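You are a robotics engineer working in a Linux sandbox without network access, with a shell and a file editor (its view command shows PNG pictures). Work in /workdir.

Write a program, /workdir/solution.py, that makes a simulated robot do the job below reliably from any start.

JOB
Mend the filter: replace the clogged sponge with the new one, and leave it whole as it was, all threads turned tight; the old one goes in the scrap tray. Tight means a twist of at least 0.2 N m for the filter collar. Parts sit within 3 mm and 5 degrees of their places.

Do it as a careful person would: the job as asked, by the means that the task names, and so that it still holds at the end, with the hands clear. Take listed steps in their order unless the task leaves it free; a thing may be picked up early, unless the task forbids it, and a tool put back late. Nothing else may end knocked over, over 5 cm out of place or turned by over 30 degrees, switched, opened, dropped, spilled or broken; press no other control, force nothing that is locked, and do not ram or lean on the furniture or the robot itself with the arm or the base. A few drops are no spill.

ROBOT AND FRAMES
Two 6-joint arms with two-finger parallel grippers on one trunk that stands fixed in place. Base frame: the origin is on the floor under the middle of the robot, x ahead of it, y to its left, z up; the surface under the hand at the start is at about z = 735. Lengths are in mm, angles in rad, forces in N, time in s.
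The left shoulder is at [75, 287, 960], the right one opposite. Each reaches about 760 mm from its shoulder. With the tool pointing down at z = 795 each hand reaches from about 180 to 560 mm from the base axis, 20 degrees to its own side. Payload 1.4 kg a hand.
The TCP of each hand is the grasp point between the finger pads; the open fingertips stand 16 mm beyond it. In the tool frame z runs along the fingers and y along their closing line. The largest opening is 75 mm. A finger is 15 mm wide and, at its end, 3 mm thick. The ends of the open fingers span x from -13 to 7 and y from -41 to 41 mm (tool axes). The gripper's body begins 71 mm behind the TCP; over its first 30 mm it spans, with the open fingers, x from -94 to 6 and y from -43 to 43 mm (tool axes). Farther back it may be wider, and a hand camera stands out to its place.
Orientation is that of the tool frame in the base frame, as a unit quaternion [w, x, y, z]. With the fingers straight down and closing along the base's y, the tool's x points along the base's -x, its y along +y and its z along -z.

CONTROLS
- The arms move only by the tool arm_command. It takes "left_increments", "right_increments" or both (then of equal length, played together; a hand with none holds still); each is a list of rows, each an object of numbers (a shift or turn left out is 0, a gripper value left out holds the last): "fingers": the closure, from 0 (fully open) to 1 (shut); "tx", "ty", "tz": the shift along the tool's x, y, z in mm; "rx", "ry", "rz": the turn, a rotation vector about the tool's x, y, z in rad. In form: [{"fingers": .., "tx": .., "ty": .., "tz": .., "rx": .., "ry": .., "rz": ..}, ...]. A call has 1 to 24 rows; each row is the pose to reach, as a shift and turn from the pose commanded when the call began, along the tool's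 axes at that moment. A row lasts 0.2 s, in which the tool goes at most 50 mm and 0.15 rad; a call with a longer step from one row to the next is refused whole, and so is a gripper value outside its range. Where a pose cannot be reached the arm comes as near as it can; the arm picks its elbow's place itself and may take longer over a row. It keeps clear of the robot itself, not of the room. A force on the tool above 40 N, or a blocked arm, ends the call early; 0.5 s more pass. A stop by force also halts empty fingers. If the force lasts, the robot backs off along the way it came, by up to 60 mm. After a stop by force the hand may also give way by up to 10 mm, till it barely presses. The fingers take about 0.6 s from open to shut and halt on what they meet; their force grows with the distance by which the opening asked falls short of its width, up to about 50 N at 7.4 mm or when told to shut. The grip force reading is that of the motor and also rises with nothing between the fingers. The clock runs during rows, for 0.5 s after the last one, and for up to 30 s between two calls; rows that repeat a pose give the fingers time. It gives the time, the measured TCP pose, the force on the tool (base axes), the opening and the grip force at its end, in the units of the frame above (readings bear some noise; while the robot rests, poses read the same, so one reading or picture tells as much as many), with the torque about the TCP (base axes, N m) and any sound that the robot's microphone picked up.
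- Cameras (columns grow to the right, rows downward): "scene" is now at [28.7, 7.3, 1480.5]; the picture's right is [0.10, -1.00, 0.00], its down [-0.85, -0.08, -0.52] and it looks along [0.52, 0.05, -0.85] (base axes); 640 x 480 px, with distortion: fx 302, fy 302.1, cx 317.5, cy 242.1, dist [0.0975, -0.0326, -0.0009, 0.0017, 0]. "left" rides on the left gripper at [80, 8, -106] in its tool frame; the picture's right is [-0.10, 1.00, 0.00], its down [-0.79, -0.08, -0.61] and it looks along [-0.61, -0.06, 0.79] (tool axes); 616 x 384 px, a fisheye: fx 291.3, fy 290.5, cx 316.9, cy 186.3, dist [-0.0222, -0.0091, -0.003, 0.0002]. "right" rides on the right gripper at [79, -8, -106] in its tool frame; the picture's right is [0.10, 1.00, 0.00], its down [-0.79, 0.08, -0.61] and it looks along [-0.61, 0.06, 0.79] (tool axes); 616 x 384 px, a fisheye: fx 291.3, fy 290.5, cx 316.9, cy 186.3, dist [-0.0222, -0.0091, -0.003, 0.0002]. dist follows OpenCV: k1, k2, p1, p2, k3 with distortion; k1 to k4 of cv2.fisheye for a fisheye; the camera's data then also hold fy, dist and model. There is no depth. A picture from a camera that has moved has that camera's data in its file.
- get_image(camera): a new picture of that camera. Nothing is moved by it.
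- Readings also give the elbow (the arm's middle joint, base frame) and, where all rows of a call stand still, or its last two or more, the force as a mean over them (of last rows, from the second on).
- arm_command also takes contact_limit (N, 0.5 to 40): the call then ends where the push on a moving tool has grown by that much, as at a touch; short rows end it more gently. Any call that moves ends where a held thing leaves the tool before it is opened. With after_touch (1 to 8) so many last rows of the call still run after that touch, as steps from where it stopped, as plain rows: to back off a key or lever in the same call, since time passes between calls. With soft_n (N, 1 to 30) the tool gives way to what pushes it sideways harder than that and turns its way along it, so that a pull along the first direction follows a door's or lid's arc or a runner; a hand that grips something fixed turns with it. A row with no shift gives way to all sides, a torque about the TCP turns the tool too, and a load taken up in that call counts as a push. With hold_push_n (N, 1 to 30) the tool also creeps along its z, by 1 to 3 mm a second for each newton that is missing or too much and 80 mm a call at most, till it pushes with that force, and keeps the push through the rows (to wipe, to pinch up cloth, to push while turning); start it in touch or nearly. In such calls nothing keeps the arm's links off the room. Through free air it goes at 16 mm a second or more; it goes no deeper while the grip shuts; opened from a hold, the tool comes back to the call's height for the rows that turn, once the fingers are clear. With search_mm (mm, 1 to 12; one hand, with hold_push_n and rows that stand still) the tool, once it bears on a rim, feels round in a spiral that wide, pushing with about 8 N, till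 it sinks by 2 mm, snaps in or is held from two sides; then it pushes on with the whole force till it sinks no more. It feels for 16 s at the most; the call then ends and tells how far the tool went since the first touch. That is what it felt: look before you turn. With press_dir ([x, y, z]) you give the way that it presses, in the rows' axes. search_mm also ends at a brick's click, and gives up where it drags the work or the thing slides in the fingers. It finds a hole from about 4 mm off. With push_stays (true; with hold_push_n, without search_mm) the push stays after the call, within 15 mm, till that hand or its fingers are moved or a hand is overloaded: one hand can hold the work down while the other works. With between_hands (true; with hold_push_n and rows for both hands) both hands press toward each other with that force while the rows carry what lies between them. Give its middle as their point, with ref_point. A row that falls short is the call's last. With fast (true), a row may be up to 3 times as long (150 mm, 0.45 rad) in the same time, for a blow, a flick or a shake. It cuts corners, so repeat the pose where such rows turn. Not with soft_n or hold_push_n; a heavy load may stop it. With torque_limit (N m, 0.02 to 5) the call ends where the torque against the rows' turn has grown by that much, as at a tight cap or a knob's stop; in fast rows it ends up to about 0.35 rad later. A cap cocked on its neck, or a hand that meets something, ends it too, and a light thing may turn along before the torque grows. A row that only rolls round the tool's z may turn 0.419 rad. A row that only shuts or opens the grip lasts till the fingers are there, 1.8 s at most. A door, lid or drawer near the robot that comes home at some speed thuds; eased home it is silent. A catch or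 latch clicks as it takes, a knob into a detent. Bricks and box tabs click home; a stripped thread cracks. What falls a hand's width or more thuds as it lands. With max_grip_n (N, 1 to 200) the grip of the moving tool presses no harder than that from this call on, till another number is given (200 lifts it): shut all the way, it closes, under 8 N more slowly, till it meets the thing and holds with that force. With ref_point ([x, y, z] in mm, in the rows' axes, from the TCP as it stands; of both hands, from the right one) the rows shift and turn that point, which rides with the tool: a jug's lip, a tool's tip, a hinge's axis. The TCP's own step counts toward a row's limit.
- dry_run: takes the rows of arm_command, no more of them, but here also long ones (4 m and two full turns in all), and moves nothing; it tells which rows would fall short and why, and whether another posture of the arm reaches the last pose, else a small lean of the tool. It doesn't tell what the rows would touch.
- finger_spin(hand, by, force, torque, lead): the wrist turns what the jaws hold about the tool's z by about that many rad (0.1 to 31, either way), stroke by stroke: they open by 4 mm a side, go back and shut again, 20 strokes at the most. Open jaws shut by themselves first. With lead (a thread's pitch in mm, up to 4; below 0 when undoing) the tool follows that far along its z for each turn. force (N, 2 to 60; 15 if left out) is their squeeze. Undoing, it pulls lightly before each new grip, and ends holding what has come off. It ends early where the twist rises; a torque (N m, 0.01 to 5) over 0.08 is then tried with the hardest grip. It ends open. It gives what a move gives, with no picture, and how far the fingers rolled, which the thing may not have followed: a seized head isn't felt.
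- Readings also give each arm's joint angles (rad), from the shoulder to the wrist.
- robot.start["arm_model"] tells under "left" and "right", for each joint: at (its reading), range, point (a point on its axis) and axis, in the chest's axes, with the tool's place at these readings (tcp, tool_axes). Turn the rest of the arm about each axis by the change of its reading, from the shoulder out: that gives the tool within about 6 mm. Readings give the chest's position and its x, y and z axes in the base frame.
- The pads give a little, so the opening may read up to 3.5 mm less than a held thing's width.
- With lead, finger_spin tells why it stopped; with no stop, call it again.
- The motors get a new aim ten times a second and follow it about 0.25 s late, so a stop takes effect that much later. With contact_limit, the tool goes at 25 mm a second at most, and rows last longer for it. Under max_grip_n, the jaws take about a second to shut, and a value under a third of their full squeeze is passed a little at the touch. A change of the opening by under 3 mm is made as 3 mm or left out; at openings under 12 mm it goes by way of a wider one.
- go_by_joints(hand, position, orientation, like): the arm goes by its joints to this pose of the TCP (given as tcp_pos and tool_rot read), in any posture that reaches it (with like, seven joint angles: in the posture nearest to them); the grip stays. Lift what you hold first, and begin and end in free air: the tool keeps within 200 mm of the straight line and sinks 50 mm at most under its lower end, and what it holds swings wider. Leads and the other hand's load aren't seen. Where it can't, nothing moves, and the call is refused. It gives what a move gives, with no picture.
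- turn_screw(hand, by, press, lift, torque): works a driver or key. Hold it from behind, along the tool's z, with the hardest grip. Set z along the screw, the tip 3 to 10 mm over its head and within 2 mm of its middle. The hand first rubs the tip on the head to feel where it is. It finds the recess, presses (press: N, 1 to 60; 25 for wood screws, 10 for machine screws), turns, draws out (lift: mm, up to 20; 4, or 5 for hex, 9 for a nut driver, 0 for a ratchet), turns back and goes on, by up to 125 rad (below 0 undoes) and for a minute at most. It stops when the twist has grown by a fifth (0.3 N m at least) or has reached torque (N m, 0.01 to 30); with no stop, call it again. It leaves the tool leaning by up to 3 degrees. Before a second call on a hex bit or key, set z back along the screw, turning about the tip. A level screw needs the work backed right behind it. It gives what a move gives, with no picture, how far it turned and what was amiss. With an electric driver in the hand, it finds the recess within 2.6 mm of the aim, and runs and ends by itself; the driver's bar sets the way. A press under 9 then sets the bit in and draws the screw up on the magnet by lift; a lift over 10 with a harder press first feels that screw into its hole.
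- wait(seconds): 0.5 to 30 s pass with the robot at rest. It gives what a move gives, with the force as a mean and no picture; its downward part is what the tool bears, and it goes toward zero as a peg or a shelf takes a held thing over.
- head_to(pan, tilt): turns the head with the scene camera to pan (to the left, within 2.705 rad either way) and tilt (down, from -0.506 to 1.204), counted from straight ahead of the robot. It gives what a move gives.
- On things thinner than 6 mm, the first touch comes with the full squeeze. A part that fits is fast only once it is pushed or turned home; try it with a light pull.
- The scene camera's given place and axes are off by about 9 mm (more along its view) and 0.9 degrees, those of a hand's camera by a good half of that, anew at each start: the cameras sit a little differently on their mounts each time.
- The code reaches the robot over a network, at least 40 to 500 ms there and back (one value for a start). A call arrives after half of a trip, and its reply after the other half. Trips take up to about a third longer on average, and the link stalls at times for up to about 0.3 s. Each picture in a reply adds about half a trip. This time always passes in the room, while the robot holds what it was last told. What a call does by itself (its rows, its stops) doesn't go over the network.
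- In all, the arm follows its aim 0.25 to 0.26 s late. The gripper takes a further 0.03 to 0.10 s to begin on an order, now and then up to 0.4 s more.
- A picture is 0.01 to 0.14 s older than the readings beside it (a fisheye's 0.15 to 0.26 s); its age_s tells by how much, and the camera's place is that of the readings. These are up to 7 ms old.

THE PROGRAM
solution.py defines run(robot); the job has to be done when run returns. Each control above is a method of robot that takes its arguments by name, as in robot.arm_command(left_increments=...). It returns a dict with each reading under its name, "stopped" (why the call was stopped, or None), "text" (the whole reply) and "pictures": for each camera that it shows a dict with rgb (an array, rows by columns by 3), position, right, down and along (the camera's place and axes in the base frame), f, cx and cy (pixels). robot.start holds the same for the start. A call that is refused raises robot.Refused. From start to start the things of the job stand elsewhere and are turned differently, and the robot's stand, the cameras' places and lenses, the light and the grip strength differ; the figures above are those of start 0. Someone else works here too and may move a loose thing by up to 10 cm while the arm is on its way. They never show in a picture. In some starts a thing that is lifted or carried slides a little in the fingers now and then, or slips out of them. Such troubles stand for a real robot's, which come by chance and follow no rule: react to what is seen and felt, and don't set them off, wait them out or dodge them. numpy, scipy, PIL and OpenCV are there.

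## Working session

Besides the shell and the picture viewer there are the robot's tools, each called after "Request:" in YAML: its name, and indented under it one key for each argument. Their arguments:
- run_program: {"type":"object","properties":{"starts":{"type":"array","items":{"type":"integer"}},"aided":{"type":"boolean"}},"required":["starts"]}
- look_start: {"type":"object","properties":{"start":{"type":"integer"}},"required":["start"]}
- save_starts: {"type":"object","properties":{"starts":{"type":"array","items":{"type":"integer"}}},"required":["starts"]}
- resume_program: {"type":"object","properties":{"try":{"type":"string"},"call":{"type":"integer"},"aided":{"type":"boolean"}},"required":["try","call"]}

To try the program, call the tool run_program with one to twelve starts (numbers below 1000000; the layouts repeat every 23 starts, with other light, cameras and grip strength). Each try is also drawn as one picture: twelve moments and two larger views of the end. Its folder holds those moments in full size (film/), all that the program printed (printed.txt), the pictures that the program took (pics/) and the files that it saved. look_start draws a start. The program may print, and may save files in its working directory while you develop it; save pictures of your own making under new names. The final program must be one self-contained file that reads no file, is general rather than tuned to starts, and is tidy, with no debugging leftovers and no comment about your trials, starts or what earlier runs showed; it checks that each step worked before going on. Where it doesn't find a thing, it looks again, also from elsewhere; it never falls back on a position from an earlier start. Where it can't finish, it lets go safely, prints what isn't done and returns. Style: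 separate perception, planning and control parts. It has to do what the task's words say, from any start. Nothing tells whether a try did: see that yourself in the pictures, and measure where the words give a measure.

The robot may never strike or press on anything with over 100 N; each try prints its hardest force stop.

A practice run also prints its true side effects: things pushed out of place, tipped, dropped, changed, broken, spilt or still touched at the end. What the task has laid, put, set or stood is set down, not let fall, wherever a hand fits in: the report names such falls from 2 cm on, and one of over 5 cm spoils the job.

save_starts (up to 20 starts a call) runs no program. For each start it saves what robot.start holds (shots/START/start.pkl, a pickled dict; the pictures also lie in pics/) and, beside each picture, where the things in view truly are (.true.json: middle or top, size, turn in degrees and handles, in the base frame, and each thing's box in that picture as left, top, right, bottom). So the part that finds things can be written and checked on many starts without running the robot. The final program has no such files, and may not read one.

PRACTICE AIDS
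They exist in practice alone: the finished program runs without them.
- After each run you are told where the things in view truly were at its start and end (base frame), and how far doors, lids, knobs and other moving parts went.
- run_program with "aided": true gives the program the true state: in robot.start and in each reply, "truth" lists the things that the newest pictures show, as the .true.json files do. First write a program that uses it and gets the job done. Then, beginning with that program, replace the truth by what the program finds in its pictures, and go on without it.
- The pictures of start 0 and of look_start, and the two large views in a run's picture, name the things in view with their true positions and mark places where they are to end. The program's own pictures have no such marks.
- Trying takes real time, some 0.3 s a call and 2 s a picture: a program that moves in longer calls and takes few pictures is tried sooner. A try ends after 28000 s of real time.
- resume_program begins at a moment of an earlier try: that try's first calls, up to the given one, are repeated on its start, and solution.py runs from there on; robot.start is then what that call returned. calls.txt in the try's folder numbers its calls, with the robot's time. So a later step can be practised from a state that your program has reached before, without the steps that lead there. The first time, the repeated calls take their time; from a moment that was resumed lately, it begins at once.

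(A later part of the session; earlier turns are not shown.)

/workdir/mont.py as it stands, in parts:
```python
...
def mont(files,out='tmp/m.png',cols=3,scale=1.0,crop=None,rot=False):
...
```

```bash
cd /workdir; cat tmp/mockall.txt; cut -c1-260 runs/018_start0/dbg.txt | head -150
```

```text
1 sim 636s cpu 34s calls 325 troubles 0 worst (0, 'filter', 'right', 17) q3 0.43 {'new sponge': 40.0, 'collar': 90.0, 'lift tube': 108.0} tray [-0.1 -0.1]
2 sim 621s cpu 28s calls 308 troubles 0 worst (-16, 'Box[112. 402. 161.]', 'left', 11) q3 1.00 {'new sponge': 40.0, 'collar': 90.0, 'lift tube': 108.0} tray [-0.1 -0.1]
3 sim 624s cpu 29s calls 308 troubles 0 worst (0, 'filter', 'left', 17) q3 1.07 {'new sponge': 40.0, 'collar': 90.0, 'lift tube': 108.0} tray [ 0.1 -0.1]
4 sim 615s cpu 29s calls 307 troubles 0 worst (-1, 'filter', 'left', 17) q3 0.66 {'new sponge': 40.0, 'collar': 90.0, 'lift tube': 108.0} tray [ 0.1 -0. ]
Gave up because no hand can bring the new sponge to its place. Not done: put the new sponge on; screw the collar on tight; push the lift tube home.
5 sim 326s cpu 28s calls 167 troubles 4 worst (2, 'Box[60. 60. 11.]', 'right', 156) q3 1.07 {} tray [0.1 0. ]
6 sim 637s cpu 27s calls 324 troubles 0 worst (2, 'Box[60. 60. 11.]', 'left', 159) q3 1.24 {'new sponge': 40.0, 'collar': 90.0, 'lift tube': 108.0} tray [-0.1 -0.1]
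7 sim 624s cpu 29s calls 308 troubles 0 worst (0, 'filter', 'right', 17) q3 0.99 {'new sponge': 40.0, 'collar': 90.0, 'lift tube': 108.0} tray [ 0.1 -0.1]
8 sim 611s cpu 27s calls 305 troubles 0 worst (0, 'filter', 'right', 17) q3 1.03 {'new sponge': 40.0, 'collar': 90.0, 'lift tube': 108.0} tray [-0.  -0.2]
9 sim 626s cpu 29s calls 308 troubles 0 worst (2, 'Box[60. 60. 11.]', 'left', 144) q3 0.85 {'new sponge': 40.0, 'collar': 90.0, 'lift tube': 108.0} tray [-0.  -0.1]
10 sim 624s cpu 30s calls 308 troubles 0 worst (0, 'filter', 'left', 17) q3 0.99 {'new sponge': 40.0, 'collar': 90.0, 'lift tube': 108.0} tray [-0. -0.]
Gave up because there is no place to look from. Not done: put the clogged sponge in the scrap tray; put the new sponge on; screw the collar on tight; push the lift tube home.
11 sim 282s cpu 23s calls 134 troubles 4 worst (0, 'filter', 'right', 17) q3 0.79 {'clogged sponge': 40.0} tray None
12 sim 631s cpu 30s calls 308 troubles 0 worst (0, 'filter', 'right', 17) q3 0.78 {'new sponge': 40.0, 'collar': 90.0, 'lift tube': 108.0} tray [ 0.1 -0.1]
13 sim 623s cpu 31s calls 308 troubles 0 worst (2, 'filter', 'left', 17) q3 0.90 {'new sponge': 40.0, 'collar': 90.0, 'lift tube': 108.0} tray [-0.1 -0.1]
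14 sim 616s cpu 28s calls 306 troubles 0 worst (-1, 'filter', 'left', 17) q3 0.88 {'new sponge': 40.0, 'collar': 90.0, 'lift tube': 108.0} tray [ 0.1 -0. ]
15 sim 621s cpu 26s calls 308 troubles 0 worst (0, 'filter', 'right', 17) q3 0.92 {'new sponge': 40.0, 'collar': 90.0, 'lift tube': 108.0} tray [ 0.  -0.1]
16 sim 619s cpu 29s calls 307 troubles 0 worst (2, 'Box[60. 60. 11.]', 'left', 145) q3 0.93 {'new sponge': 40.0, 'collar': 90.0, 'lift tube': 108.0} tray [ 0.1 -0.1]
17 sim 631s cpu 28s calls 310 troubles 0 worst (-17, 'Box[112. 402. 161.]', 'left', 11) q3 1.06 {'new sponge': 40.0, 'collar': 90.0, 'lift tube': 108.0} tray [-0.  -0.1]
18 sim 627s cpu 31s calls 308 troubles 0 worst (0, 'filter', 'right', 17) q3 0.78 {'new sponge': 40.0, 'collar': 90.0, 'lift tube': 108.0} tray [-0.  -0.1]
19 sim 630s cpu 30s calls 309 troubles 0 worst (2, 'Box[60. 60. 11.]', 'left', 147) q3 0.50 {'new sponge': 40.0, 'collar': 90.0, 'lift tube': 108.0} tray [0.1 0.1]
20 sim 628s cpu 26s calls 308 troubles 0 worst (0, 'filter', 'right', 17) q3 0.75 {'new sponge': 40.0, 'collar': 90.0, 'lift tube': 108.0} tray [ 0.1 -0.1]
21 sim 625s cpu 26s calls 309 troubles 0 worst (-8, 'Box[112. 402. 161.]', 'left', 11) q3 0.92 {'new sponge': 40.0, 'collar': 90.0, 'lift tube': 108.0} tray [-0.1 -0.1]
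22 sim 617s cpu 28s calls 307 troubles 0 worst (2, 'filter', 'left', 17) q3 0.96 {'new sponge': 40.0, 'collar': 90.0, 'lift tube': 108.0} tray [-0.1 -0.1]
[0 0s] find_filter()
[5 13s]  = spot(View, filter) True Body([425.8  61.3 738.5]/[-0.8 -0.2] m0.57 q0.76) -> [422.4  60.9 744. ]/[0. 0.]
[5 13s]  = spot(View, new sponge) True Body([ 510.3 -148.5  738.6]/[-2.4  1. ] m0.90 q0.88) -> [ 506.7 -147.3  744. ]/[0. 0.]
[5 13s]  tray [548.7 237.2 744. ]/[0. 0.] 0.78 
[5 13s] remove_tube()
[5 13s]  pull_tube()
[5 13s]   = tug((left, right), list) (right, [-33.  -40.   24.3]/[ 4.1 29.7], [422.4  60.9 852. ]/[0. 0.], [ 0.  0. 72.]/[16.9  0. ])
[5 13s]   inspect(left, filter)
[7 22s]    = sight(left, filter, 135.00) ok Body([453.3  25.2 752.1]/[-4.3  2.4] m0.62 q0.79) -> [422.4  60.9 743.7] shift[ 7.1 13.2] off[ 0 -7  7 82 -7  2] foot[433,51,805]y-52t0
[7 22s]   inspect(right, filter)
[10 32s]    = sight(right, filter, 135.00) ok Body([435.2  66.7 746.1]/[-0.7 -1.3] m0.69 q0.80) -> [422.4  60.9 743.9] shift[-6.4  5.1] off[ 0 -4  4 23  7 -2] foot[433,51,805]y-52t0
[10 32s]   = tug(list, list) (right, [-33.  -40.   24.3]/[ 4.1 29.7], [422.4  60.9 851.9]/[0. 0.], [ 0.  0. 72.]/[9.1 0. ])
[10 32s]   press_foot(right, [-33.  -40.   24.3]/[ 4.1 29.7])
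[12 38s]    = sight(right, filter, 30.00, False, View) ok Body([421.2  61.8 746.5]/[-0.9 -0.5] m0.79 q0.75) -> [422.4  60.9 744.5] shift[-6.   7.4] off[ 0 -4  5 26 15 28] foot[433,51,805]y-52t0
[14 40s]    = sight(right, filter, 20.00, False, View) ok Body([421.8  61.2 744.3]/[-0.1 -0.1] m0.82 q0.74) -> [422.4  60.9 744.1] shift[-5.4  7.1] off[ 0 -3  3 27 15 28] foot[433,51,805]y-52t0
[16 44s]    = settle([388.   19.4 788.5]/[ 4.1 29.7], 1.50) err [0.7 0.8 0.6] 0.003
[17 44s]    = sight(right, filter) ok Body([421.7  61.7 744.3]/[-0.4 -0.3] m0.84 q0.71) -> [422.4  60.9 744.2] shift[-4.4  6.6] off[ 0 -3  2 29 16 31] foot[433,51,805]y-52t0
[19 49s]   = press_foot  right [385.9  16.2 769.9] lead[  0  87  47  74 137 -37] F[ 0.  -0.3 16.7] T[6 4 3] w0.0 g38.7 foot[433,51,805]y-52t0 new[517,-157,769]y90t0 collar[433,51,842]y-52t0 tube[433,51,895]y-52t0 clogged[433,51,809]y-52t0 tray[553,227,755]y-90
[21 54s]   = sight(left, filter, 24.00, False, View) ok Body([421.9  59.5 746.7]/[-0.1  0.2] m0.71 q0.76) -> [422.4  60.9 744.5] shift[ 5.8 15.4] off[ 0  5 -6 83 -6  1] foot[433,51,805]y-52t0
[25 63s]   = settle([422.4  60.9 924.5]/[ 7.6 -5. ], 1.50) err [ 0.6 -0.8  0.2] 0.002
[26 63s]   = sight(left, filter, 6.00) ok Body([421.7  60.  744. ]/[-0.3  0.1] m0.75 q0.74) -> [420.7  60.5 744. ] shift[ 5.8 15.4] off[ 0  4 -4 84 -7  0] foot[433,52,805]y-52t0
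[27 64s]   = clasp(left, lift tube) left [422.2  59.9 924.8] lead[ 2  7  6 -6  6  0] F[ 1.5 -0.3  0.9] T[ 6  7 -3] w20.2 g49.8
[28 67s]   two left [423.1  60.2 928.8] lead[  1 -68 -37   3  -4   1] F[  2.5  -2.8 -11.4] T[  5 -20   1] w20.2 g49.7
[28 67s]   two right [386.3  16.  770. ] lead[  1  86  49  72 137 -36] F[ 0.3 -0.2 16.4] T[ 9 -3 -1] w0.0 g38.1
[28 67s]   foot[433,52,805]y-53t0 tube[433,51,895]y-53t0
[29 69s]   TEXT ['heard: pop']
[29 69s]   two left [429.9  55.5 976.7] lead[ 1 18  9 -6 -5  2] F[1.  0.5 1.3] T[ 5  3 -4] w20.0 g50.4
[29 69s]   two right [386.2  16.5 769.8] lead[  0  85  48  75 139 -35] F[-0.6 -1.5 18.7] T[  9 -18  -1] w0.0 g38.4
[29 69s]   foot[433,52,805]y-53t0 tube[442,45,946]y-54t6
[33 74s]   load lift tube w 20.0 q0.65 [-0.2 -0.3 -1.6]/[ 2.  -0.3]  tube[442,45,946]y-55t6
[33 74s]  park(left)
[34 78s]   set_down(left, [388.6 217.8 744. ]/[0. 0.])
[36 82s]    load lift tube w 20.0 q0.51 [ 16.2  -3.8 -14.5]/[2.7 0.6] ADOPTED tube[395,206,817]y-35t2
[41 92s]   = set_down  left [393.  216.  861.5] lead[  0 -24  -1   4   0   2] F[ 0.9 -0.3 -1.8] T[ 2 -2  1] w49.9 g0.0 foot[433,52,805]y-53t0 new[517,-157,769]y90t0 collar[433,52,842]y-53t0 tube[389,207,786]y-38t0 clogged[433,52,809]y-53t0 tray[553,227,755]y-9
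[42 92s]   = sight(left, lift tube, 24.00, True, View) ok Body([378.3 219.4 743.7]/[-1.4  0.1] m0.44 q0.70) -> [376.6 219.7 743.8] shift[ 5.8 15.4] off[ 0  2 -1 84 -7 -1] tube[389,207,786]y-38t0
[42 92s] remove_collar()
[42 92s]  = strokes((left, right)) (left, [ 0.  0. 19.]/[14.2  0. ], -2.34, 1.16)
[42 92s]  inspect(left, filter)
[44 95s]   = sight(left, filter, 135.00) ok Body([423.2  62.2 743.9]/[-0.3  0.4] m0.81 q0.81) -> [420.7  60.5 743.8] shift[ 4.  12.8] off[ 0  3 -3 87 -7 -4] foot[433,52,805]y-53t0
[44 95s]  = strokes(list) (left, [ 0.  0. 19.]/[14.2  0. ], -2.34, 1.16)
[46 101s]  = sight(left, filter, 24.00, False, View) ok Body([416.5  62.8 743.3]/[ 0.4 -0.1] m0.83 q0.80) -> [420.7  60.5 743.6] shift[ 7.5 10.6] off[ 0 -1  2 84 -6 -8] foot[433,52,805]y-53t0
[48 103s]  = sight(left, filter, 15.00, True, View) ok Body([421.1  59.9 743.8]/[-0.  -0.2] m0.82 q0.78) -> [420.9  59.5 743.9] shift[ 7.5 10.6] off[  0  -2   4  83  -7 -10] foot[433,52,805]y-53t0
[48 103s]  level collar 90.68 m0.75 q0.60 [ 0.4  0.5 90.7] collar[433,52,842]y-53t0
[50 108s]  = settle([420.9  59.5 853.6]/[ -9.8 -10.2], 1.80) err [ 1.4 -1.   0.6] 0.005
[51 109s]  = clasp(left, collar) left [421.8  59.1 854.2] lead[ -2   6   7 -10  -4  -5] F[-0.8  0.9  0.7] T[ 1 -4  4] w43.2 g50.0
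[53 117s]  = bear(list, [ -0.  -0. -18.]) left [420.4  57.3 851.1] lead[-1 99 44 12 -4 22] F[-2.5  2.  16.3] T[ 17  13 -15] w43.2 g49.5 foot[433,50,805]y-56t0 collar[433,50,844]y142t0 tube[389,207,786]y-38t0
[59 129s]  = sight(left, filter, 15.00, True, View) ok Body([418.   56.6 743.9]/[ 0.  -0.3] m0.84 q0.77) -> [417.9  55.9 743.9] shift[ 7.5 10.6] off[  0  -2   5  81  -9 -14] foot[433,50,805]y-56t0
[59 129s]  level collar 92.15 m0.76 q0.61 [ 0.6  0.7 92.1] collar[433,50,844]y143t0
[62 136s]  = settle([417.9  55.9 855.1]/[ -9.8 -10.2], 1.80) err [ 0.3 -0.1  0.4] 0.004
[63 137s]  = clasp(left, collar) left [418.3  55.8 855.5] lead[-2  6  7 -7 -5 -4] F[-0.9 -0.6  2.2] T[ 8 -2  4] w43.7 g49.9
[65 145s]  = bear(list, [-0. -0. -6.]) left [422.   61.4 855.5] lead[  0  46   6  11 -23  24] F[-5.6  4.   4.8] T[ 4  0 -9] w43.7 g48.5 foot[433,50,805]y-56t0 collar[433,50,845]y-17t0 tube[389,207,786]y-38t0
[71 157s]  = sight(left, filter, 15.00, True, View) ok Body([418.7  56.8 744. ]/[-0.1 -0.4] m0.82 q0.75) -> [418.4  56.1 744. ] shift[ 7.5 10.6] off[  0  -3   6  81 -10 -16] foot[433,50,805]y-56t0
[71 157s]  level collar 94.18 m0.76 q0.58 [ 0.7  1.2 94.2] collar[433,50,845]y-17t0
[72 159s]  = settle([418.4  56.1 857.2]/[ -9.8 -10.2], 1.80) err [0.4 0.  0. ] 0.004
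[73 161s]  = clasp(left, collar) left [418.9  56.1 857.3] lead[-3  7  7 -6 -7 -5] F[ 0.8 -1.4  1.9] T[9 6 0] w44.2 g49.7
[75 169s]  = bear(list, [-0. -0. -6.]) left [420.7  60.5 856.9] lead[ -1  47   3  12 -20  24] F[-6.8  4.7  4.5] T[  1  -4 -13] w44.2 g49.5 foot[433,50,805]y-55t0 collar[433,50,847]y-178t0 tube[389,207,786]y-38t0
[81 180s]  = sight(left, filter, 15.00, True, View) ok Body([418.3  56.2 743.9]/[-0.  -0.2] m0.84 q0.76) -> [418.2  55.8 743.9] shift[ 7.5 10.6] off[  0  -4   7  80 -11 -16] foot[433,50,805]y-55t0
[81 180s]  level collar 95.88 m0.78 q0.61 [ 0.5  1.2 95.9] collar[433,50,847]y-177t0
[84 188s]  = settle([418.2  55.8 858.8]/[ -9.8 -10.2], 1.80) err [-1.9  0.7 -1.5] 0.007
[85 189s]  = clasp(left, collar) left [416.6  56.4 857.3] lead[-2  5  9 -8 -5 -4] F[-4.6  2.3  1.1] T[  0 -10   4] w43.5 g50.2
[87 198s]  = bear(list, [-0. -0. -6.]) left [418.   59.2 857.9] lead[ 0 45 10 -1 -1 28] F[-8.1  6.   4.4] T[-20 -33 -11] w43.5 g50.0 foot[429,48,806]y-49t1 collar[429,48,849]y22t1 tube[389,207,786]y-38t0
[93 209s]  = sight(left, filter, 15.00, True, View) ok Body([413.2  54.2 744.3]/[ 0.2 -0.5] m0.80 q0.74) -> [413.6  53.2 744.2] shift[ 7.5 10.6] off[  0  -4   8  78 -12 -19] foot[428,48,805]y-49t0
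[93 209s]  level collar 97.25 m0.80 q0.66 [-0.3  1.4 97.2] collar[428,48,849]y23t0
[95 214s]  = settle([413.6  53.2 860.4]/[ -9.8 -10.2], 1.80) err [ 0.2  0.8 -1.3] 0.004
[96 216s]  = clasp(left, collar) left [413.8  53.9 859.1] lead[-3  6  7 -7 -5 -4] F[-1.9  1.5  1.4] T[ 4 -2  1] w43.9 g50.2
[98 224s]  = bear(list, [-0. -0. -6.]) left [417.2  56.5 859.7] lead[-4 45 11  2  1 18] F[-7.7  5.9  3.6] T[-13 -37  -8] w43.9 g50.1 foot[428,46,806]y-47t1 collar[428,46,851]y-137t1 tube[389,207,786]y-38t0
[104 235s]  = sight(left, filter, 15.00, True, View) ok Body([413.2  50.4 744.4]/[ 0.2 -0.3] m0.81 q0.73) -> [413.6  49.9 744.3] shift[ 7.5 10.6] off[  0  -4   8  77 -12 -19] foot[427,46,805]y-47t0
[104 235s]  level collar 98.85 m0.87 q0.67 [-0.6  1.9 98.9] collar[427,46,850]y-137t0
[105 238s]  = settle([413.6  49.9 862.2]/[ -9.8 -10.2], 1.80) err [-1.1 -0.7 -1. ] 0.005
[106 239s]  = clasp(left, collar) left [412.4  49.4 861.1] lead[-3  5  8 -8 -6 -7] F[-4.4  2.7  0.4] T[ 0 -8 -1] w43.5 g49.8
[108 247s]  = bear(list, [-0. -0. -6.]) left [416.8  57.4 860.4] lead[  0  48   0  11 -17  19] F[-6.1  5.2  3.2] T[ -1 -10  -5] w43.2 g49.5 foot[428,46,805]y-46t0 collar[428,46,851]y63t0 tube[389,207,786]y-38t0
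[114 258s]  = sight(left, filter, 15.00, True, View) ok Body([414.   51.8 744. ]/[ 0.2 -0.2] m0.84 q0.75) -> [414.3  51.4 744. ] shift[ 7.5 10.6] off[  0  -5   9  75 -12 -19] foot[428,46,805]y-46t0
[114 258s]  level collar 100.45 m0.87 q0.64 [  0.7   1.4 100.5] collar[428,46,851]y63t0
[115 261s]  = settle([414.3  51.4 863.5]/[ -9.8 -10.2], 1.80) err [0.8 0.5 1.3] 0.006
[116 262s]  = clasp(left, collar) left [415.4  51.  868. ] lead[ -4  10  13 -12  -5  -4] F[-0.9  0.1  1.1] T[2 2 2] w37.7 g50.4
[118 270s]  = bear(list, [-0. -0. -6.]) left [416.9  54.7 864.8] lead[-8 38  8 11 -7 22] F[-5.   2.8  3.3] T[ 4 -9 -7] w37.7 g49.9 foot[428,46,805]y-47t0 collar[428,45,851]y-100t1 tube[389,207,786]y-38t0
[124 282s]  = sight(left, filter, 15.00, True, View) ok Body([414.1  49.3 743.5]/[0.1 0.7] m0.85 q0.77) -> [414.1  50.8 743.6] shift[ 7.5 10.6] off[  0  -6  10  75 -10 -13] foot[428,46,805]y-47t0
[124 282s]  level collar 100.30 m0.89 q0.66 [  0.3   0.6 100.3] collar[428,45,851]y-100t0
[125 285s]  = settle([414.1  50.8 862.9]/[ -9.8 -10.2], 1.80) err [ 0.4 -0.8  0.9] 0.006
[126 286s]  = clasp(left, collar) left [414.   50.5 863.7] lead[ -3   5   7 -10  -7  -7] F[-2.5  0.7  0.2] T[ 5 -2  2] w43.7 g50.3
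[128 295s]  = bear(list, [-0. -0. -6.]) left [418.   56.2 862.4] lead[ -4  41   9   7 -13  12] F[-6.7  5.2  4.2] T[ 1 -9 -9] w43.7 g49.6 foot[429,45,805]y-47t0 collar[428,45,851]y102t1 tube[389,207,786]y-38t0
[134 306s]  = sight(left, filter, 15.00, True, View) ok Body([414.8  51.4 743.7]/[-0.   0.4] m0.84 q0.76) -> [414.6  52.3 743.8] shift[ 7.5 10.6] off[ 0 -6 11 75 -9 -9] foot[429,45,805]y-47t0
[134 306s]  level collar 100.48 m0.88 q0.66 [  0.1   0.7 100.5] collar[428,45,851]y102t0
[135 309s]  = settle([414.6  52.3 863.2]/[ -9.8 -10.2], 1.80) err [-0.3  0.7 -0.7] 0.006
[136 310s]  = clasp(left, collar) left [414.7  51.9 862.7] lead[-3  4 11 -7 -4 -3] F[-1.6  0.9 -0.2] T[1 3 1] w44.4 g49.8
[138 313s]  load collar w 44.4 q0.73 [-1.  -0.5 -0.1]/[-1.5  1. ]  collar[429,46,882]y101t1
[138 313s]  park(left)
[138 313s]   set_down(left, [327.5 -82.  744. ]/[0. 0.])
[140 318s]    load collar w 44.4 q0.78 [-2.1 -0.2  0.9]/[1.  0.8]  collar[339,-88,784]y179t0
[145 326s]   = set_down  left [327.  -75.9 785.3] lead[  2 -32   3   1  -5   4] F[ 2.  -2.9 -1.9] T[4 3 4] w72.2 g0.1 foot[428,46,805]y-47t0 new[517,-157,769]y90t0 collar[337,-83,752]y179t0 tube[389,207,786]y-38t0 clogged[428,46,809]y-46t0 tray[553,227,755]y-9
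[146 326s]   = sight(left, collar, 24.00, True, View) ok Body([322.4 -79.9 748. ]/[-0.5 -1.3] m0.92 q0.71) -> [323.6 -82.5 746.9] shift[ 7.5 10.6] off[  0   6  -7  80 -10  -5] collar[337,-83,752]y179t0
[146 326s] scrap_old_sponge()
[146 326s]  = transfer(clogged sponge, Box, (0.25, 0.40, 0.55, 0.70, 0.85, 0.10)) (left, [ 0.  0. 36.]/[22.3  0. ])
[146 326s]  inspect_tray(left)
[148 333s]   tray [556.2 234.7 744. ]/[0. 0.] 0.78 tray[553,227,755]y-90t0
[148 333s]  = transfer(clogged sponge, Box, (0.25, 0.40, 0.55, 0.70, 0.85, 0.10)) (left, [ 0.  0. 36.]/[22.3  0. ])
[148 333s]  inspect(left, filter)
[150 337s]   = sight(left, filter, 135.00) ok Body([421.3  48.7 744.6]/[-0.7  0.8] m0.79 q0.83) -> [414.6  52.3 744. ] shift[ 3.7 11.6] off[  0   5  -6  87 -10 -26] foot[428,46,805]y-47t0
[150 337s]  take(left, clogged sponge, [ 0.  0. 36.]/[22.3  0. ])
[152 340s]   = sight(left, filter, 24.00, False, View) ok Body([415.9  52.9 744.4]/[-0.4  0.3] m0.86 q0.84) -> [414.6  52.3 744.3] shift[ 3.3 10. ] off[  0   5  -5  89 -10 -30] foot[428,46,805]y-47t0
[156 349s]   = settle([414.6  52.3 820.3]/[ 18.3 -12.8], 1.50) err [-0.5  0.8 -1.3] 0.006
[157 349s]   = sight(left, filter, 6.00) ok Body([413.6  50.1 744.4]/[-0.3 -0. ] m0.80 q0.75) -> [413.   50.  744.3] shift[ 3.3 10. ] off[  0   4  -4  89 -10 -28] foot[428,46,805]y-47t0
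[158 351s]   = settle([413.   50.  820.3]/[ 18.3 -12.8], 1.50) err [-1.   0.2  0.2] 0.003
[159 351s]   = sight(left, filter, 6.00) ok Body([412.9  50.1 744.3]/[-0. -0.] m0.83 q0.76) -> [412.7  50.1 744.3] shift[ 3.3 10. ] off[  0   4  -2  87 -10 -27] foot[428,46,805]y-47t0
[160 354s]   = clasp(left, clogged sponge) left [412.2  50.6 820.4] lead[ 2  7  6 -5  2  5] F[-0.4 -0.5  1.3] T[-1 13 -2] w51.3 g11.2
[162 358s]   load clogged sponge w 47.8 q0.52 [ 9.4 -1.9 -7.7]/[-9.4  2.1] ADOPTED clogged[428,45,895]y-49t6
[162 358s]  inspect_tray(left)
[164 362s]   tray [536.2 237.2 744. ]/[0. 0.] 0.63 tray[553,227,755]y-90t0
[164 362s]  set_down(left, [536.2 237.2 748. ]/[0. 0.], 45.00)
[166 364s]   TROUBLE in set_down : the clogged sponge slipped out of the fingers
[166 364s]  TROUBLE in scrap_old_sponge : the clogged sponge slipped out of the fingers
[166 364s] recover()
[169 369s]  retrieve(clogged sponge)
[169 369s]   inspect(left, filter)
[171 372s]    = sight(left, filter, 135.00) ok Body([406.7  53.8 743.4]/[-0.3  0.1] m0.89 q0.86) -> [412.7  50.1 743.6] shift[9.5 6.4] off[  0   5  -6  90 -11 -27] foot[422,49,805]y-49t0
[171 372s]   level clogged sponge None m0.06 q0.11 [-4.   2.  50.9] clogged[532,228,773]y-21t0
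[171 372s]   search(clogged sponge)
[173 377s]    = spot(View, clogged sponge) True Body([528.9 240.5 739. ]/[-1.8  0.6] m0.57 q0.81) -> [525.4 238.9 744. ]/[0. 0.]
[173 377s] scrap_old_sponge()
[173 377s]  = transfer(clogged sponge, Box, (0.25, 0.40, 0.55, 0.70, 0.85, 0.10)) (left, [ 0.  0. 36.]/[36.9  0. ])
[173 377s]  inspect(left, clogged sponge)
[175 382s]   = sight(left, clogged sponge, 135.00) ok Body([524.1 233.2 748.8]/[-0.8 -0.4] m0.70 q0.74) -> [525.4 238.9 748. ] shift[12.9 11.9] off[  0  -1   6  85 -11 -27] clogged[532,228,773]y-21t0
[175 382s]  = transfer(clogged sponge, Box, (0.25, 0.40, 0.55, 0.70, 0.85, 0.10)) (left, [ 0.  0. 36.]/[14.2  0. ])
[175 382s]  = transfer(clogged sponge, Box, (0.25, 0.40, 0.55, 0.70, 0.85, 0.10)) (left, [ 0.  0. 36.]/[14.2  0. ])
[175 382s]  take(left, clogged sponge, [ 0.  0. 36.]/[14.2  0. ])
[177 386s]   = sight(left, clogged sponge, 24.00, False, View) ok Body([526.5 240.5 747.9]/[ 0.  -0.5] m0.76 q0.73) -> [525.4 238.9 747.1] shift[10.2 10.8] off[  0   6  -2  86 -11 -26] clogged[532,228,773]y-21t0
[180 393s]   = settle([525.4 238.9 783.1]/[14.1 -1.8], 1.50) err [0.4 0.7 0. ] 0.003
[181 393s]   = sight(left, clogged sponge, 6.00) ok Body([525.  236.6 746.8]/[-0.4 -0.4] m0.81 q0.74) -> [526.3 236.1 746. ] shift[10.2 10.8] off[  0  13 -11  88 -11 -25] clogged[532,228,773]y-21t0
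[182 396s]   = settle([526.3 236.1 782. ]/[14.1 -1.8], 1.50) err [ 0.8 -0.3  1.1] 0.004
[183 396s]   = sight(left, clogged sponge, 6.00) ok Body([525.9 236.3 745.8]/[ 0.3 -0.4] m0.81 q0.74) -> [526.8 236.  745.4] shift[10.2 10.8] off[  0  16 -15  88 -10 -24] clogged[532,228,773]y-21t0
[184 398s]   = clasp(left, clogged sponge) left [528.1 235.4 782.7] lead[ 1  5 -4  5  2  4] F[-1.5  0.4  1.8] T[-1  6 -6] w50.1 g4.6
[186 401s]   TROUBLE in take : the clogged sponge slipped out of the fingers
[186 401s]  TROUBLE in scrap_old_sponge : the clogged sponge slipped out of the fingers
[186 401s] recover()
[189 406s]  retrieve(clogged sponge)
[189 406s]   inspect(left, filter)
[191 410s]    = sight(left, filter, 135.00) ok Body([415.8  52.6 742.2]/[-0.2  0.1] m0.82 q0.85) -> [412.7  50.1 742.9] shift[6.5 8.8] off[  0  20 -24  93 -10 -24] foot[422,49,805]y-49t0
[191 410s]   level clogged sponge None m0.05 q0.10 [-2.8  0.4 53. ] clogged[525,229,773]y-20t0
[191 410s]   search(clogged sponge)
[193 414s]    = spot(View, clogged sponge) True Body([521.8 241.3 740.1]/[-3.   0.3] m0.57 q0.77) -> [519.1 240.  744. ]/[0. 0.]
[193 414s] scrap_old_sponge()
[193 414s]  = transfer(clogged sponge, Box, (0.25, 0.40, 0.55, 0.70, 0.85, 0.10)) (left, [ 0.  0. 36.]/[36.9  0. ])
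[193 414s]  inspect(left, clogged sponge)
[195 420s]   = sight(left, clogged sponge, 135.00) ok Body([518.5 235.8 747.7]/[-1.  -0.3] m0.70 q0.70) -> [519.1 240.  746.9] shift[ 9.8 12.7] off[  0  13 -10  88 -11 -24] clogged[525,229,773]y-20t0
[195 420s]  = transfer(clogged sponge, Box, (0.25, 0.40, 0.55, 0.70, 0.85, 0.10)) (left, [ 0.  0. 36.]/[14.2  0. ])
[195 420s]  = transfer(clogged sponge, Box, (0.25, 0.40, 0.55, 0.70, 0.85, 0.10)) (left, [ 0.  0. 36.]/[14.2  0. ])
[195 420s]  take(left, clogged sponge, [ 0.  0. 36.]/[14.2  0. ])
[197 425s]   = sight(left, clogged sponge, 24.00, False, View) MISSED Body([514.2 225.8 769.6]/[2.5 1.2] m0.42 q0.36) -> [519.1 240.  746.9] shift[ 9.8 12.7] off[  0  13 -10  88 -11 -24] clogged[569,213,773]y-15t0
[197 425s]   = sight(left, clogged sponge, 135.00, False, View) ok Body([563.5 224.7 746. ]/[0.5 0.1] m0.74 q0.75) -> [564.1 224.8 745.6] shift[ 9.8 12.7] off[  0  15 -12  87 -10 -24] clogged[569,213,773]y-15t0
[197 425s]   TROUBLE in take : the clogged sponge was moved
```

```bash
cd /workdir && cat > lg.py <<'E'
import sys,pickle,numpy as np
np.set_printoptions(precision=1,suppress=True,linewidth=220)
d,a,b,h=sys.argv[1],int(sys.argv[2]),int(sys.argv[3]),sys.argv[4]; names=sys.argv[5:]
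L=pickle.load(open(f'runs/{d}/log.pkl','rb'))
for i in range(a,min(b+1,len(L))):
    n,k,o=L[i]
    t=' '.join(f"{t['name']}{[round(x) for x in t['centre']]}y{t['yaw']:.0f}t{t['tilt']}" for t in o.get('truth',[]) if any(m in t['name'] for m in names) and 'centre' in t)
    kk={x:(len(v) if isinstance(v,list) and x.endswith('ments') else v) for x,v in k.items()}
    rows=k.get(h+'_increments'); f=rows[-1].get('fingers') if rows else None
    if 'time' in o: print(i,n[:3],kk,'f',f,f"t{o['time']:.1f}",np.array(o[h+'_tcp_pos']),'w',o[h+'_grip_width'],'g',o[h+'_grasp_force'],'F',np.array(o[h+'_wrist_force']),'T',(100*np.array(o[h+'_ft_torque'])).round(),o['stopped'] or '',t)
    else: print(i,n,kk,t)
E
./py lg.py 018_start0 159 169 left clogged; ./py lg.py 018_start0 183 189 left clogged;  ls runs/018_start0 | head -30; ls runs/018_start0/pics | wc -l
```

```text
159 get_image {'camera': 'left'} clogged sponge[428, 46, 809]y-46t0
160 arm {'left_increments': 2, 'max_grip_n': 7.0} f 1.0 t353.9 [425.5  28.9 826.9] w 51.3 g 11.2 F [-0.4 -0.5  1.3] T [-1. 13. -2.]  clogged sponge[428, 46, 809]y-47t0
161 arm {'left_increments': 17} f None t357.9 [426.3  27.6 914.9] w 47.8 g 2.9 F [-0.1  0.2 -1.9] T [-6. -4.  0.]  clogged sponge[428, 45, 895]y-49t6
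162 get_image {'camera': 'left'} clogged sponge[428, 45, 895]y-49t6
163 arm {'left_increments': 12} f None t361.5 [507.6 223.3 932.5] w 42.1 g 4.5 F [-4.3  1.2 -2.2] T [-2. -2. -1.]  clogged sponge[503, 230, 917]y-21t14
164 get_image {'camera': 'left'} clogged sponge[503, 230, 917]y-21t14
165 arm {'left_increments': 7} f None t363.8 [548.2 223.1 839.7] w 41.4 g 3.0 F [-3.1  0.  -0.1] T [-1.  0.  1.]  clogged sponge[543, 226, 823]y-22t12
166 get_image {'camera': 'left'} clogged sponge[543, 226, 823]y-22t12
167 arm {'left_increments': 2} f None t364.9 [548.2 220.7 839.8] w 41.4 g 2.8 F [-0.2  0.1 -0.8] T [-2.  3. -3.]  clogged sponge[543, 226, 823]y-22t12
168 arm {'left_increments': 2, 'max_grip_n': 200.0} f 0.18133333333333335 t366.1 [548.4 221.2 839.9] w 61.4 g 0.1 F [1.9 0.2 0.1] T [1. 4. 2.]  clogged sponge[532, 228, 773]y-21t0
169 arm {'left_increments': 10} f None t368.7 [548.9 220.4 892.7] w 61.4 g 0.1 F [ 4.4 -0.9 -1.1] T [-1.  0.  0.]  clogged sponge[532, 228, 773]y-21t0
183 get_image {'camera': 'left'} clogged sponge[532, 228, 773]y-21t0
184 arm {'left_increments': 2, 'max_grip_n': 7.0} f 1.0 t398.1 [536.6 222.2 788.5] w 50.1 g 4.6 F [-1.5  0.4  1.8] T [-1.  6. -6.]  clogged sponge[532, 228, 773]y-22t0
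185 arm {'left_increments': 11} f None t401.0 [532.3 223.1 831.3] w 36.8 g 5.6 F [ 2.4 -0.5 -2.3] T [ 0. -3.  3.]  clogged sponge[526, 229, 814]y-22t2
186 get_image {'camera': 'left'} clogged sponge[526, 229, 814]y-22t2
187 arm {'left_increments': 2} f None t402.2 [531.9 223.1 829.7] w 36.8 g 5.3 F [-1.8  0.8  0.1] T [ 4. -1. -1.]  clogged sponge[526, 229, 814]y-22t2
188 arm {'left_increments': 2, 'max_grip_n': 200.0} f 0.2426666666666667 t403.4 [531.9 222.9 829.6] w 56.8 g 0.1 F [-2.5  1.   0.3] T [-1. -5.  0.]  clogged sponge[525, 229, 773]y-20t0
189 arm {'left_increments': 11} f None t406.1 [529.1 223.6 888.5] w 56.8 g 0.1 F [ 4.1 -1.7 -0.9] T [ 2.  0. -3.]  clogged sponge[525, 229, 773]y-20t0
calls.txt
dbg.txt
film
film.png
log.pkl
ov
ov_007.jpg
ov_010.jpg
ov_012.jpg
ov_014.jpg
ov_017.jpg
ov_021.jpg
ov_026.jpg
ov_033h.jpg
ov_036h.jpg
ov_042.jpg
ov_044.jpg
ov_046.jpg
ov_048.jpg
ov_048l.jpg
ov_059.jpg
ov_059l.jpg
ov_071.jpg
ov_071l.jpg
ov_081.jpg
ov_081l.jpg
ov_093.jpg
ov_093l.jpg
ov_104.jpg
ov_104l.jpg
126
```

```bash
cd /workdir && cat mont.py; for s in 2 3 4; do echo == $s; grep -n "TROUBLE in [a-z_]* :" runs/018_start$s/dbg.txt | awk '!seen[$1 $2]++' | cut -c1-150 | awk -F'[][]' '!s[$2]++'; grep "load \|TEXT" runs/018_start$s/dbg.txt | cut -c1-200; done
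```

```text
import sys
from PIL import Image, ImageDraw
def mont(files,out='tmp/m.png',cols=3,scale=1.0,crop=None,rot=False):
    ims=[]
    for f in files:
        im=Image.open(f).convert('RGB') if isinstance(f,str) else Image.fromarray(f)
        if crop: im=im.crop(crop)
        if rot: im=im.rotate(180)
        im=im.resize((int(im.width*scale),int(im.height*scale)),Image.LANCZOS)
        if isinstance(f,str): ImageDraw.Draw(im).text((3,3),f.split('/')[-1],fill=(255,255,0))
        ims.append(im)
    w=max(i.width for i in ims);h=max(i.height for i in ims)
    W=Image.new('RGB',(w*min(cols,len(ims)),h*((len(ims)+cols-1)//cols)))
    for i,im in enumerate(ims): W.paste(im,(w*(i%cols),h*(i//cols)))
    W.save(out)
if __name__=='__main__':
    mont(sys.argv[3:],cols=int(sys.argv[1]),scale=float(sys.argv[2]))
== 2
124:[185 417s]   TROUBLE in set_down : the clogged sponge slipped out of the fingers
146:[206 460s]   TROUBLE in take : the clogged sponge slipped out of the fingers
168:[225 498s]   TROUBLE in take : the clogged sponge slipped out of the fingers
189:[244 536s]   TROUBLE in take : the clogged sponge slipped out of the fingers
211:[265 578s]   TROUBLE in take : the clogged sponge slipped out of the fingers
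216:[267 584s]    TROUBLE in set_down : the clogged sponge slipped out of the fingers
[30 68s]   TEXT ['heard: pop']
[34 72s]   load lift tube w 20.5 q0.58 [-1.9  0.4 -0.3]/[ 2.3 -0.2]  tube[350,-73,935]y-128t5
[38 83s]    load lift tube w 20.5 q0.32 [ 15.1  -1.6 -12.9]/[4.2 6.4]  tube[261,66,818]y-129t3
[155 355s]  load collar w 43.0 q0.81 [-0.2  0.1 -0.2]/[0.4 0.3]  collar[348,-91,884]y76t1
[157 362s]    load collar w 43.0 q0.78 [-0.6  0.   0.4]/[1.2 0.6]  collar[270,39,780]y-164t2
[181 409s]   load clogged sponge w 42.5 q0.56 [ 34.9  -3.  -24.8]/[-4.4 -3.1] ADOPTED clogged[348,-92,885]y-112t1
== 3
124:[189 417s]   TROUBLE in take : the new sponge slipped out of the fingers
146:[212 462s]   TROUBLE in take : the new sponge slipped out of the fingers
168:[235 507s]   TROUBLE in take : the new sponge slipped out of the fingers
190:[258 553s]   TROUBLE in take : the new sponge slipped out of the fingers
212:[281 598s]   TROUBLE in take : the new sponge slipped out of the fingers
217:[283 601s]    TROUBLE in set_down : the new sponge slipped out of the fingers
[29 69s]   TEXT ['heard: pop']
[33 74s]   load lift tube w 20.6 q0.68 [-0.6  0.5 -1. ]/[3. 0.]  tube[357,-104,935]y-93t5
[37 85s]    load lift tube w 20.6 q0.39 [ 15.9  -0.8 -12.7]/[2.3 5.8] ADOPTED tube[274,26,821]y-92t3
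[138 316s]  load collar w 43.8 q0.76 [-2.5 -0.1 -0.2]/[-0.4 -0.4] ADOPTED collar[348,-113,885]y74t0
[140 322s]    load collar w 43.8 q0.62 [ 0.9 -0.4 -3.5]/[8.  1.7] ADOPTED collar[406,20,791]y-176t1
[162 366s]   load clogged sponge w 49.0 q0.53 [ 9.9 -1.2 -6.5]/[-13.1   7.1] ADOPTED clogged[346,-115,892]y-75t4
[166 373s]   load clogged sponge w 43.0 q0.56 [ 25.2  -1.8 -12.5]/[-8.1  2. ] ADOPTED clogged[459,187,823]y-35t11
== 4
113:[171 431s]   TROUBLE in set_down : the clogged sponge slipped out of the fingers
133:[189 473s]   TROUBLE in take : the clogged sponge slipped out of the fingers
155:[209 521s]   TROUBLE in take : the clogged sponge slipped out of the fingers
177:[230 572s]   TROUBLE in take : the clogged sponge slipped out of the fingers
199:[250 619s]   TROUBLE in take : the clogged sponge slipped out of the fingers
204:[252 624s]    TROUBLE in set_down : the clogged sponge slipped out of the fingers
[28 73s]   TEXT ['heard: pop']
[32 78s]   load lift tube w 19.8 q0.71 [-0.5 -0.1 -0.2]/[-1.2 -0.3]  tube[452,-115,943]y-87t6
[36 91s]    load lift tube w 19.8 q0.42 [-2.9 -0.1 16.7]/[14.9  1.1] ADOPTED tube[301,-39,818]y-65t2
[146 375s]  load collar w 43.1 q0.75 [-1.8  0.2 -0.1]/[-0.1 -0.4]  collar[447,-127,879]y-59t1
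[148 382s]    load collar w 43.1 q0.75 [-2.   0.2  0.3]/[ 1.  -0.1]  collar[290,-162,782]y47t1
[167 423s]   load clogged sponge w 47.9 q0.48 [-4.   4.2 -3.3]/[24.3  1.4] ADOPTED clogged[448,-126,897]y126t8
```

```bash
cd /workdir && ./py mont.py 3 0.5 runs/018_start0/ov_033h.jpg runs/018_start0/ov_036h.jpg runs/018_start0/ov_162h.jpg runs/018_start3/ov_037h.jpg runs/018_start3/ov_140h.jpg runs/018_start3/ov_166h.jpg runs/018_start2/ov_181h.jpg runs/018_start4/ov_167h.jpg runs/018_start4/ov_036h.jpg
```

```text
(no output)
```

View /workdir/tmp/m.png

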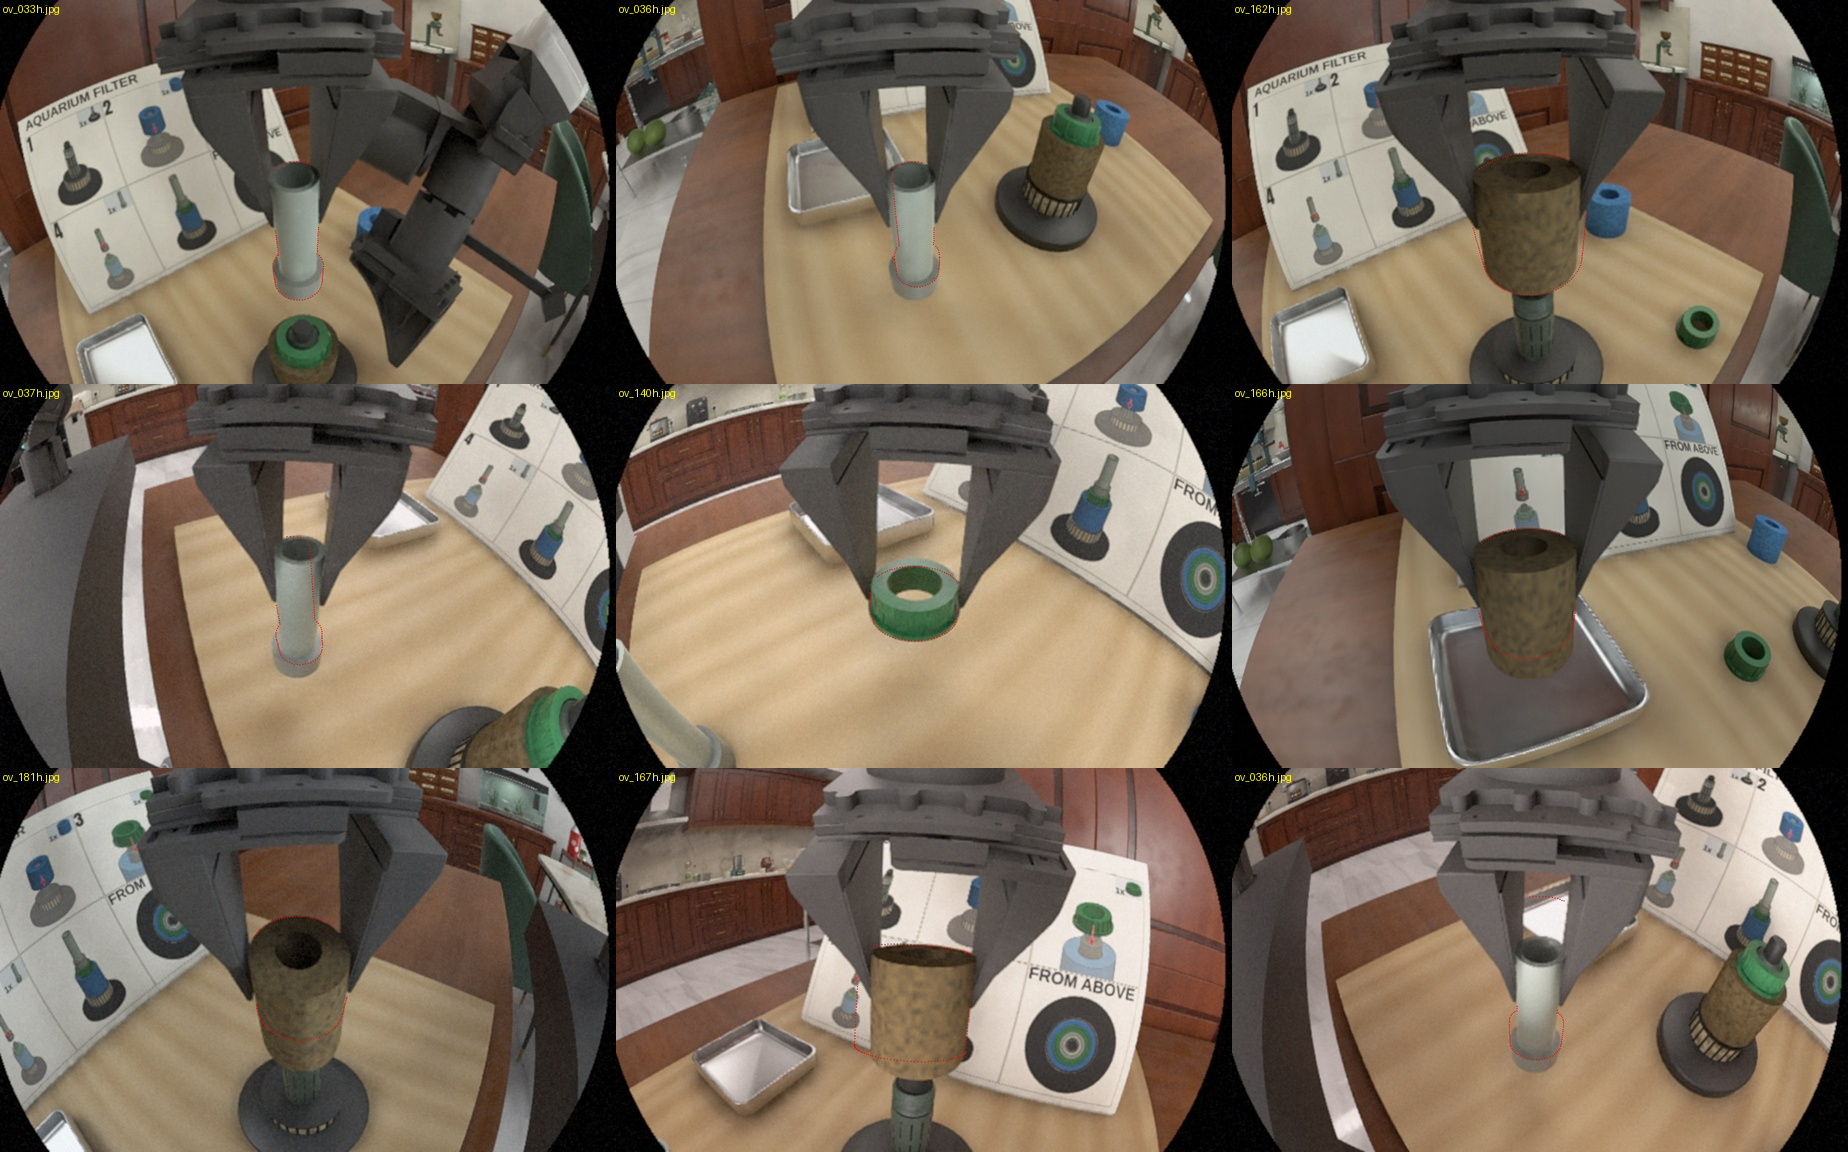

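```bash
cd /workdir && cat runs/018_start0/calls.txt | sed -n 170,174p | cut -c1-200; ls runs/018_start0/pics | sed -n 70,90p | tr '\n' ' '; ./py mont.py 2 0.8 runs/018_start0/ov_171.jpg runs/018_start3/ov_167.jpg 2>&1 | tail -1; ls runs/018_start3/ov_1[6-9]*
```

```text
170 372.4 s arm_command
171 372.5 s get_image
172 376.8 s arm_command
173 376.9 s get_image
174 381.8 s arm_command
198_left.png 200_left.json 200_left.png 206_left.json 206_left.png 208_scene.json 208_scene.png 210_left.json 210_left.png 212_left.json 212_left.png 216_left.json 216_left.png 218_left.json 218_left.png 222_left.json 222_left.png 227_left.json 227_left.png 229_scene.json 229_scene.png FileNotFoundError: [Errno 2] No such file or directory: 'runs/018_start3/ov_167.jpg'
runs/018_start3/ov_162h.jpg
runs/018_start3/ov_166h.jpg
runs/018_start3/ov_175.jpg
runs/018_start3/ov_177.jpg
runs/018_start3/ov_182.jpg
runs/018_start3/ov_186.jpg
runs/018_start3/ov_194.jpg
runs/018_start3/ov_194l.jpg
runs/018_start3/ov_198.jpg
```

```bash
cd /workdir && cat > z.py <<'E'
from PIL import Image
import sys
from mont import mont
import numpy as np
ims=[]
for f in ['runs/018_start0/ov_171.jpg','runs/018_start3/ov_194.jpg','runs/018_start4/ov_176.jpg','runs/018_start0/ov_162h.jpg']:
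    try: im=Image.open(f)
    except Exception as e: print(e); continue
    a=np.array(im).astype(int); m=(a[...,0]>200)&(a[...,1]<60); ys,xs=np.nonzero(m)
    cx,cy=np.median(xs),np.median(ys)
    if 'h.' in f: cy+=200
    ims.append(np.array(im.crop((int(cx-150),int(cy-170),int(cx+150),int(cy+130))).resize((750,750),Image.BICUBIC)))
mont(ims,cols=2)
E
ls runs/018_start4/ov_17*; ./py z.py
```

```text
runs/018_start4/ov_176.jpg
runs/018_start4/ov_176l.jpg
```

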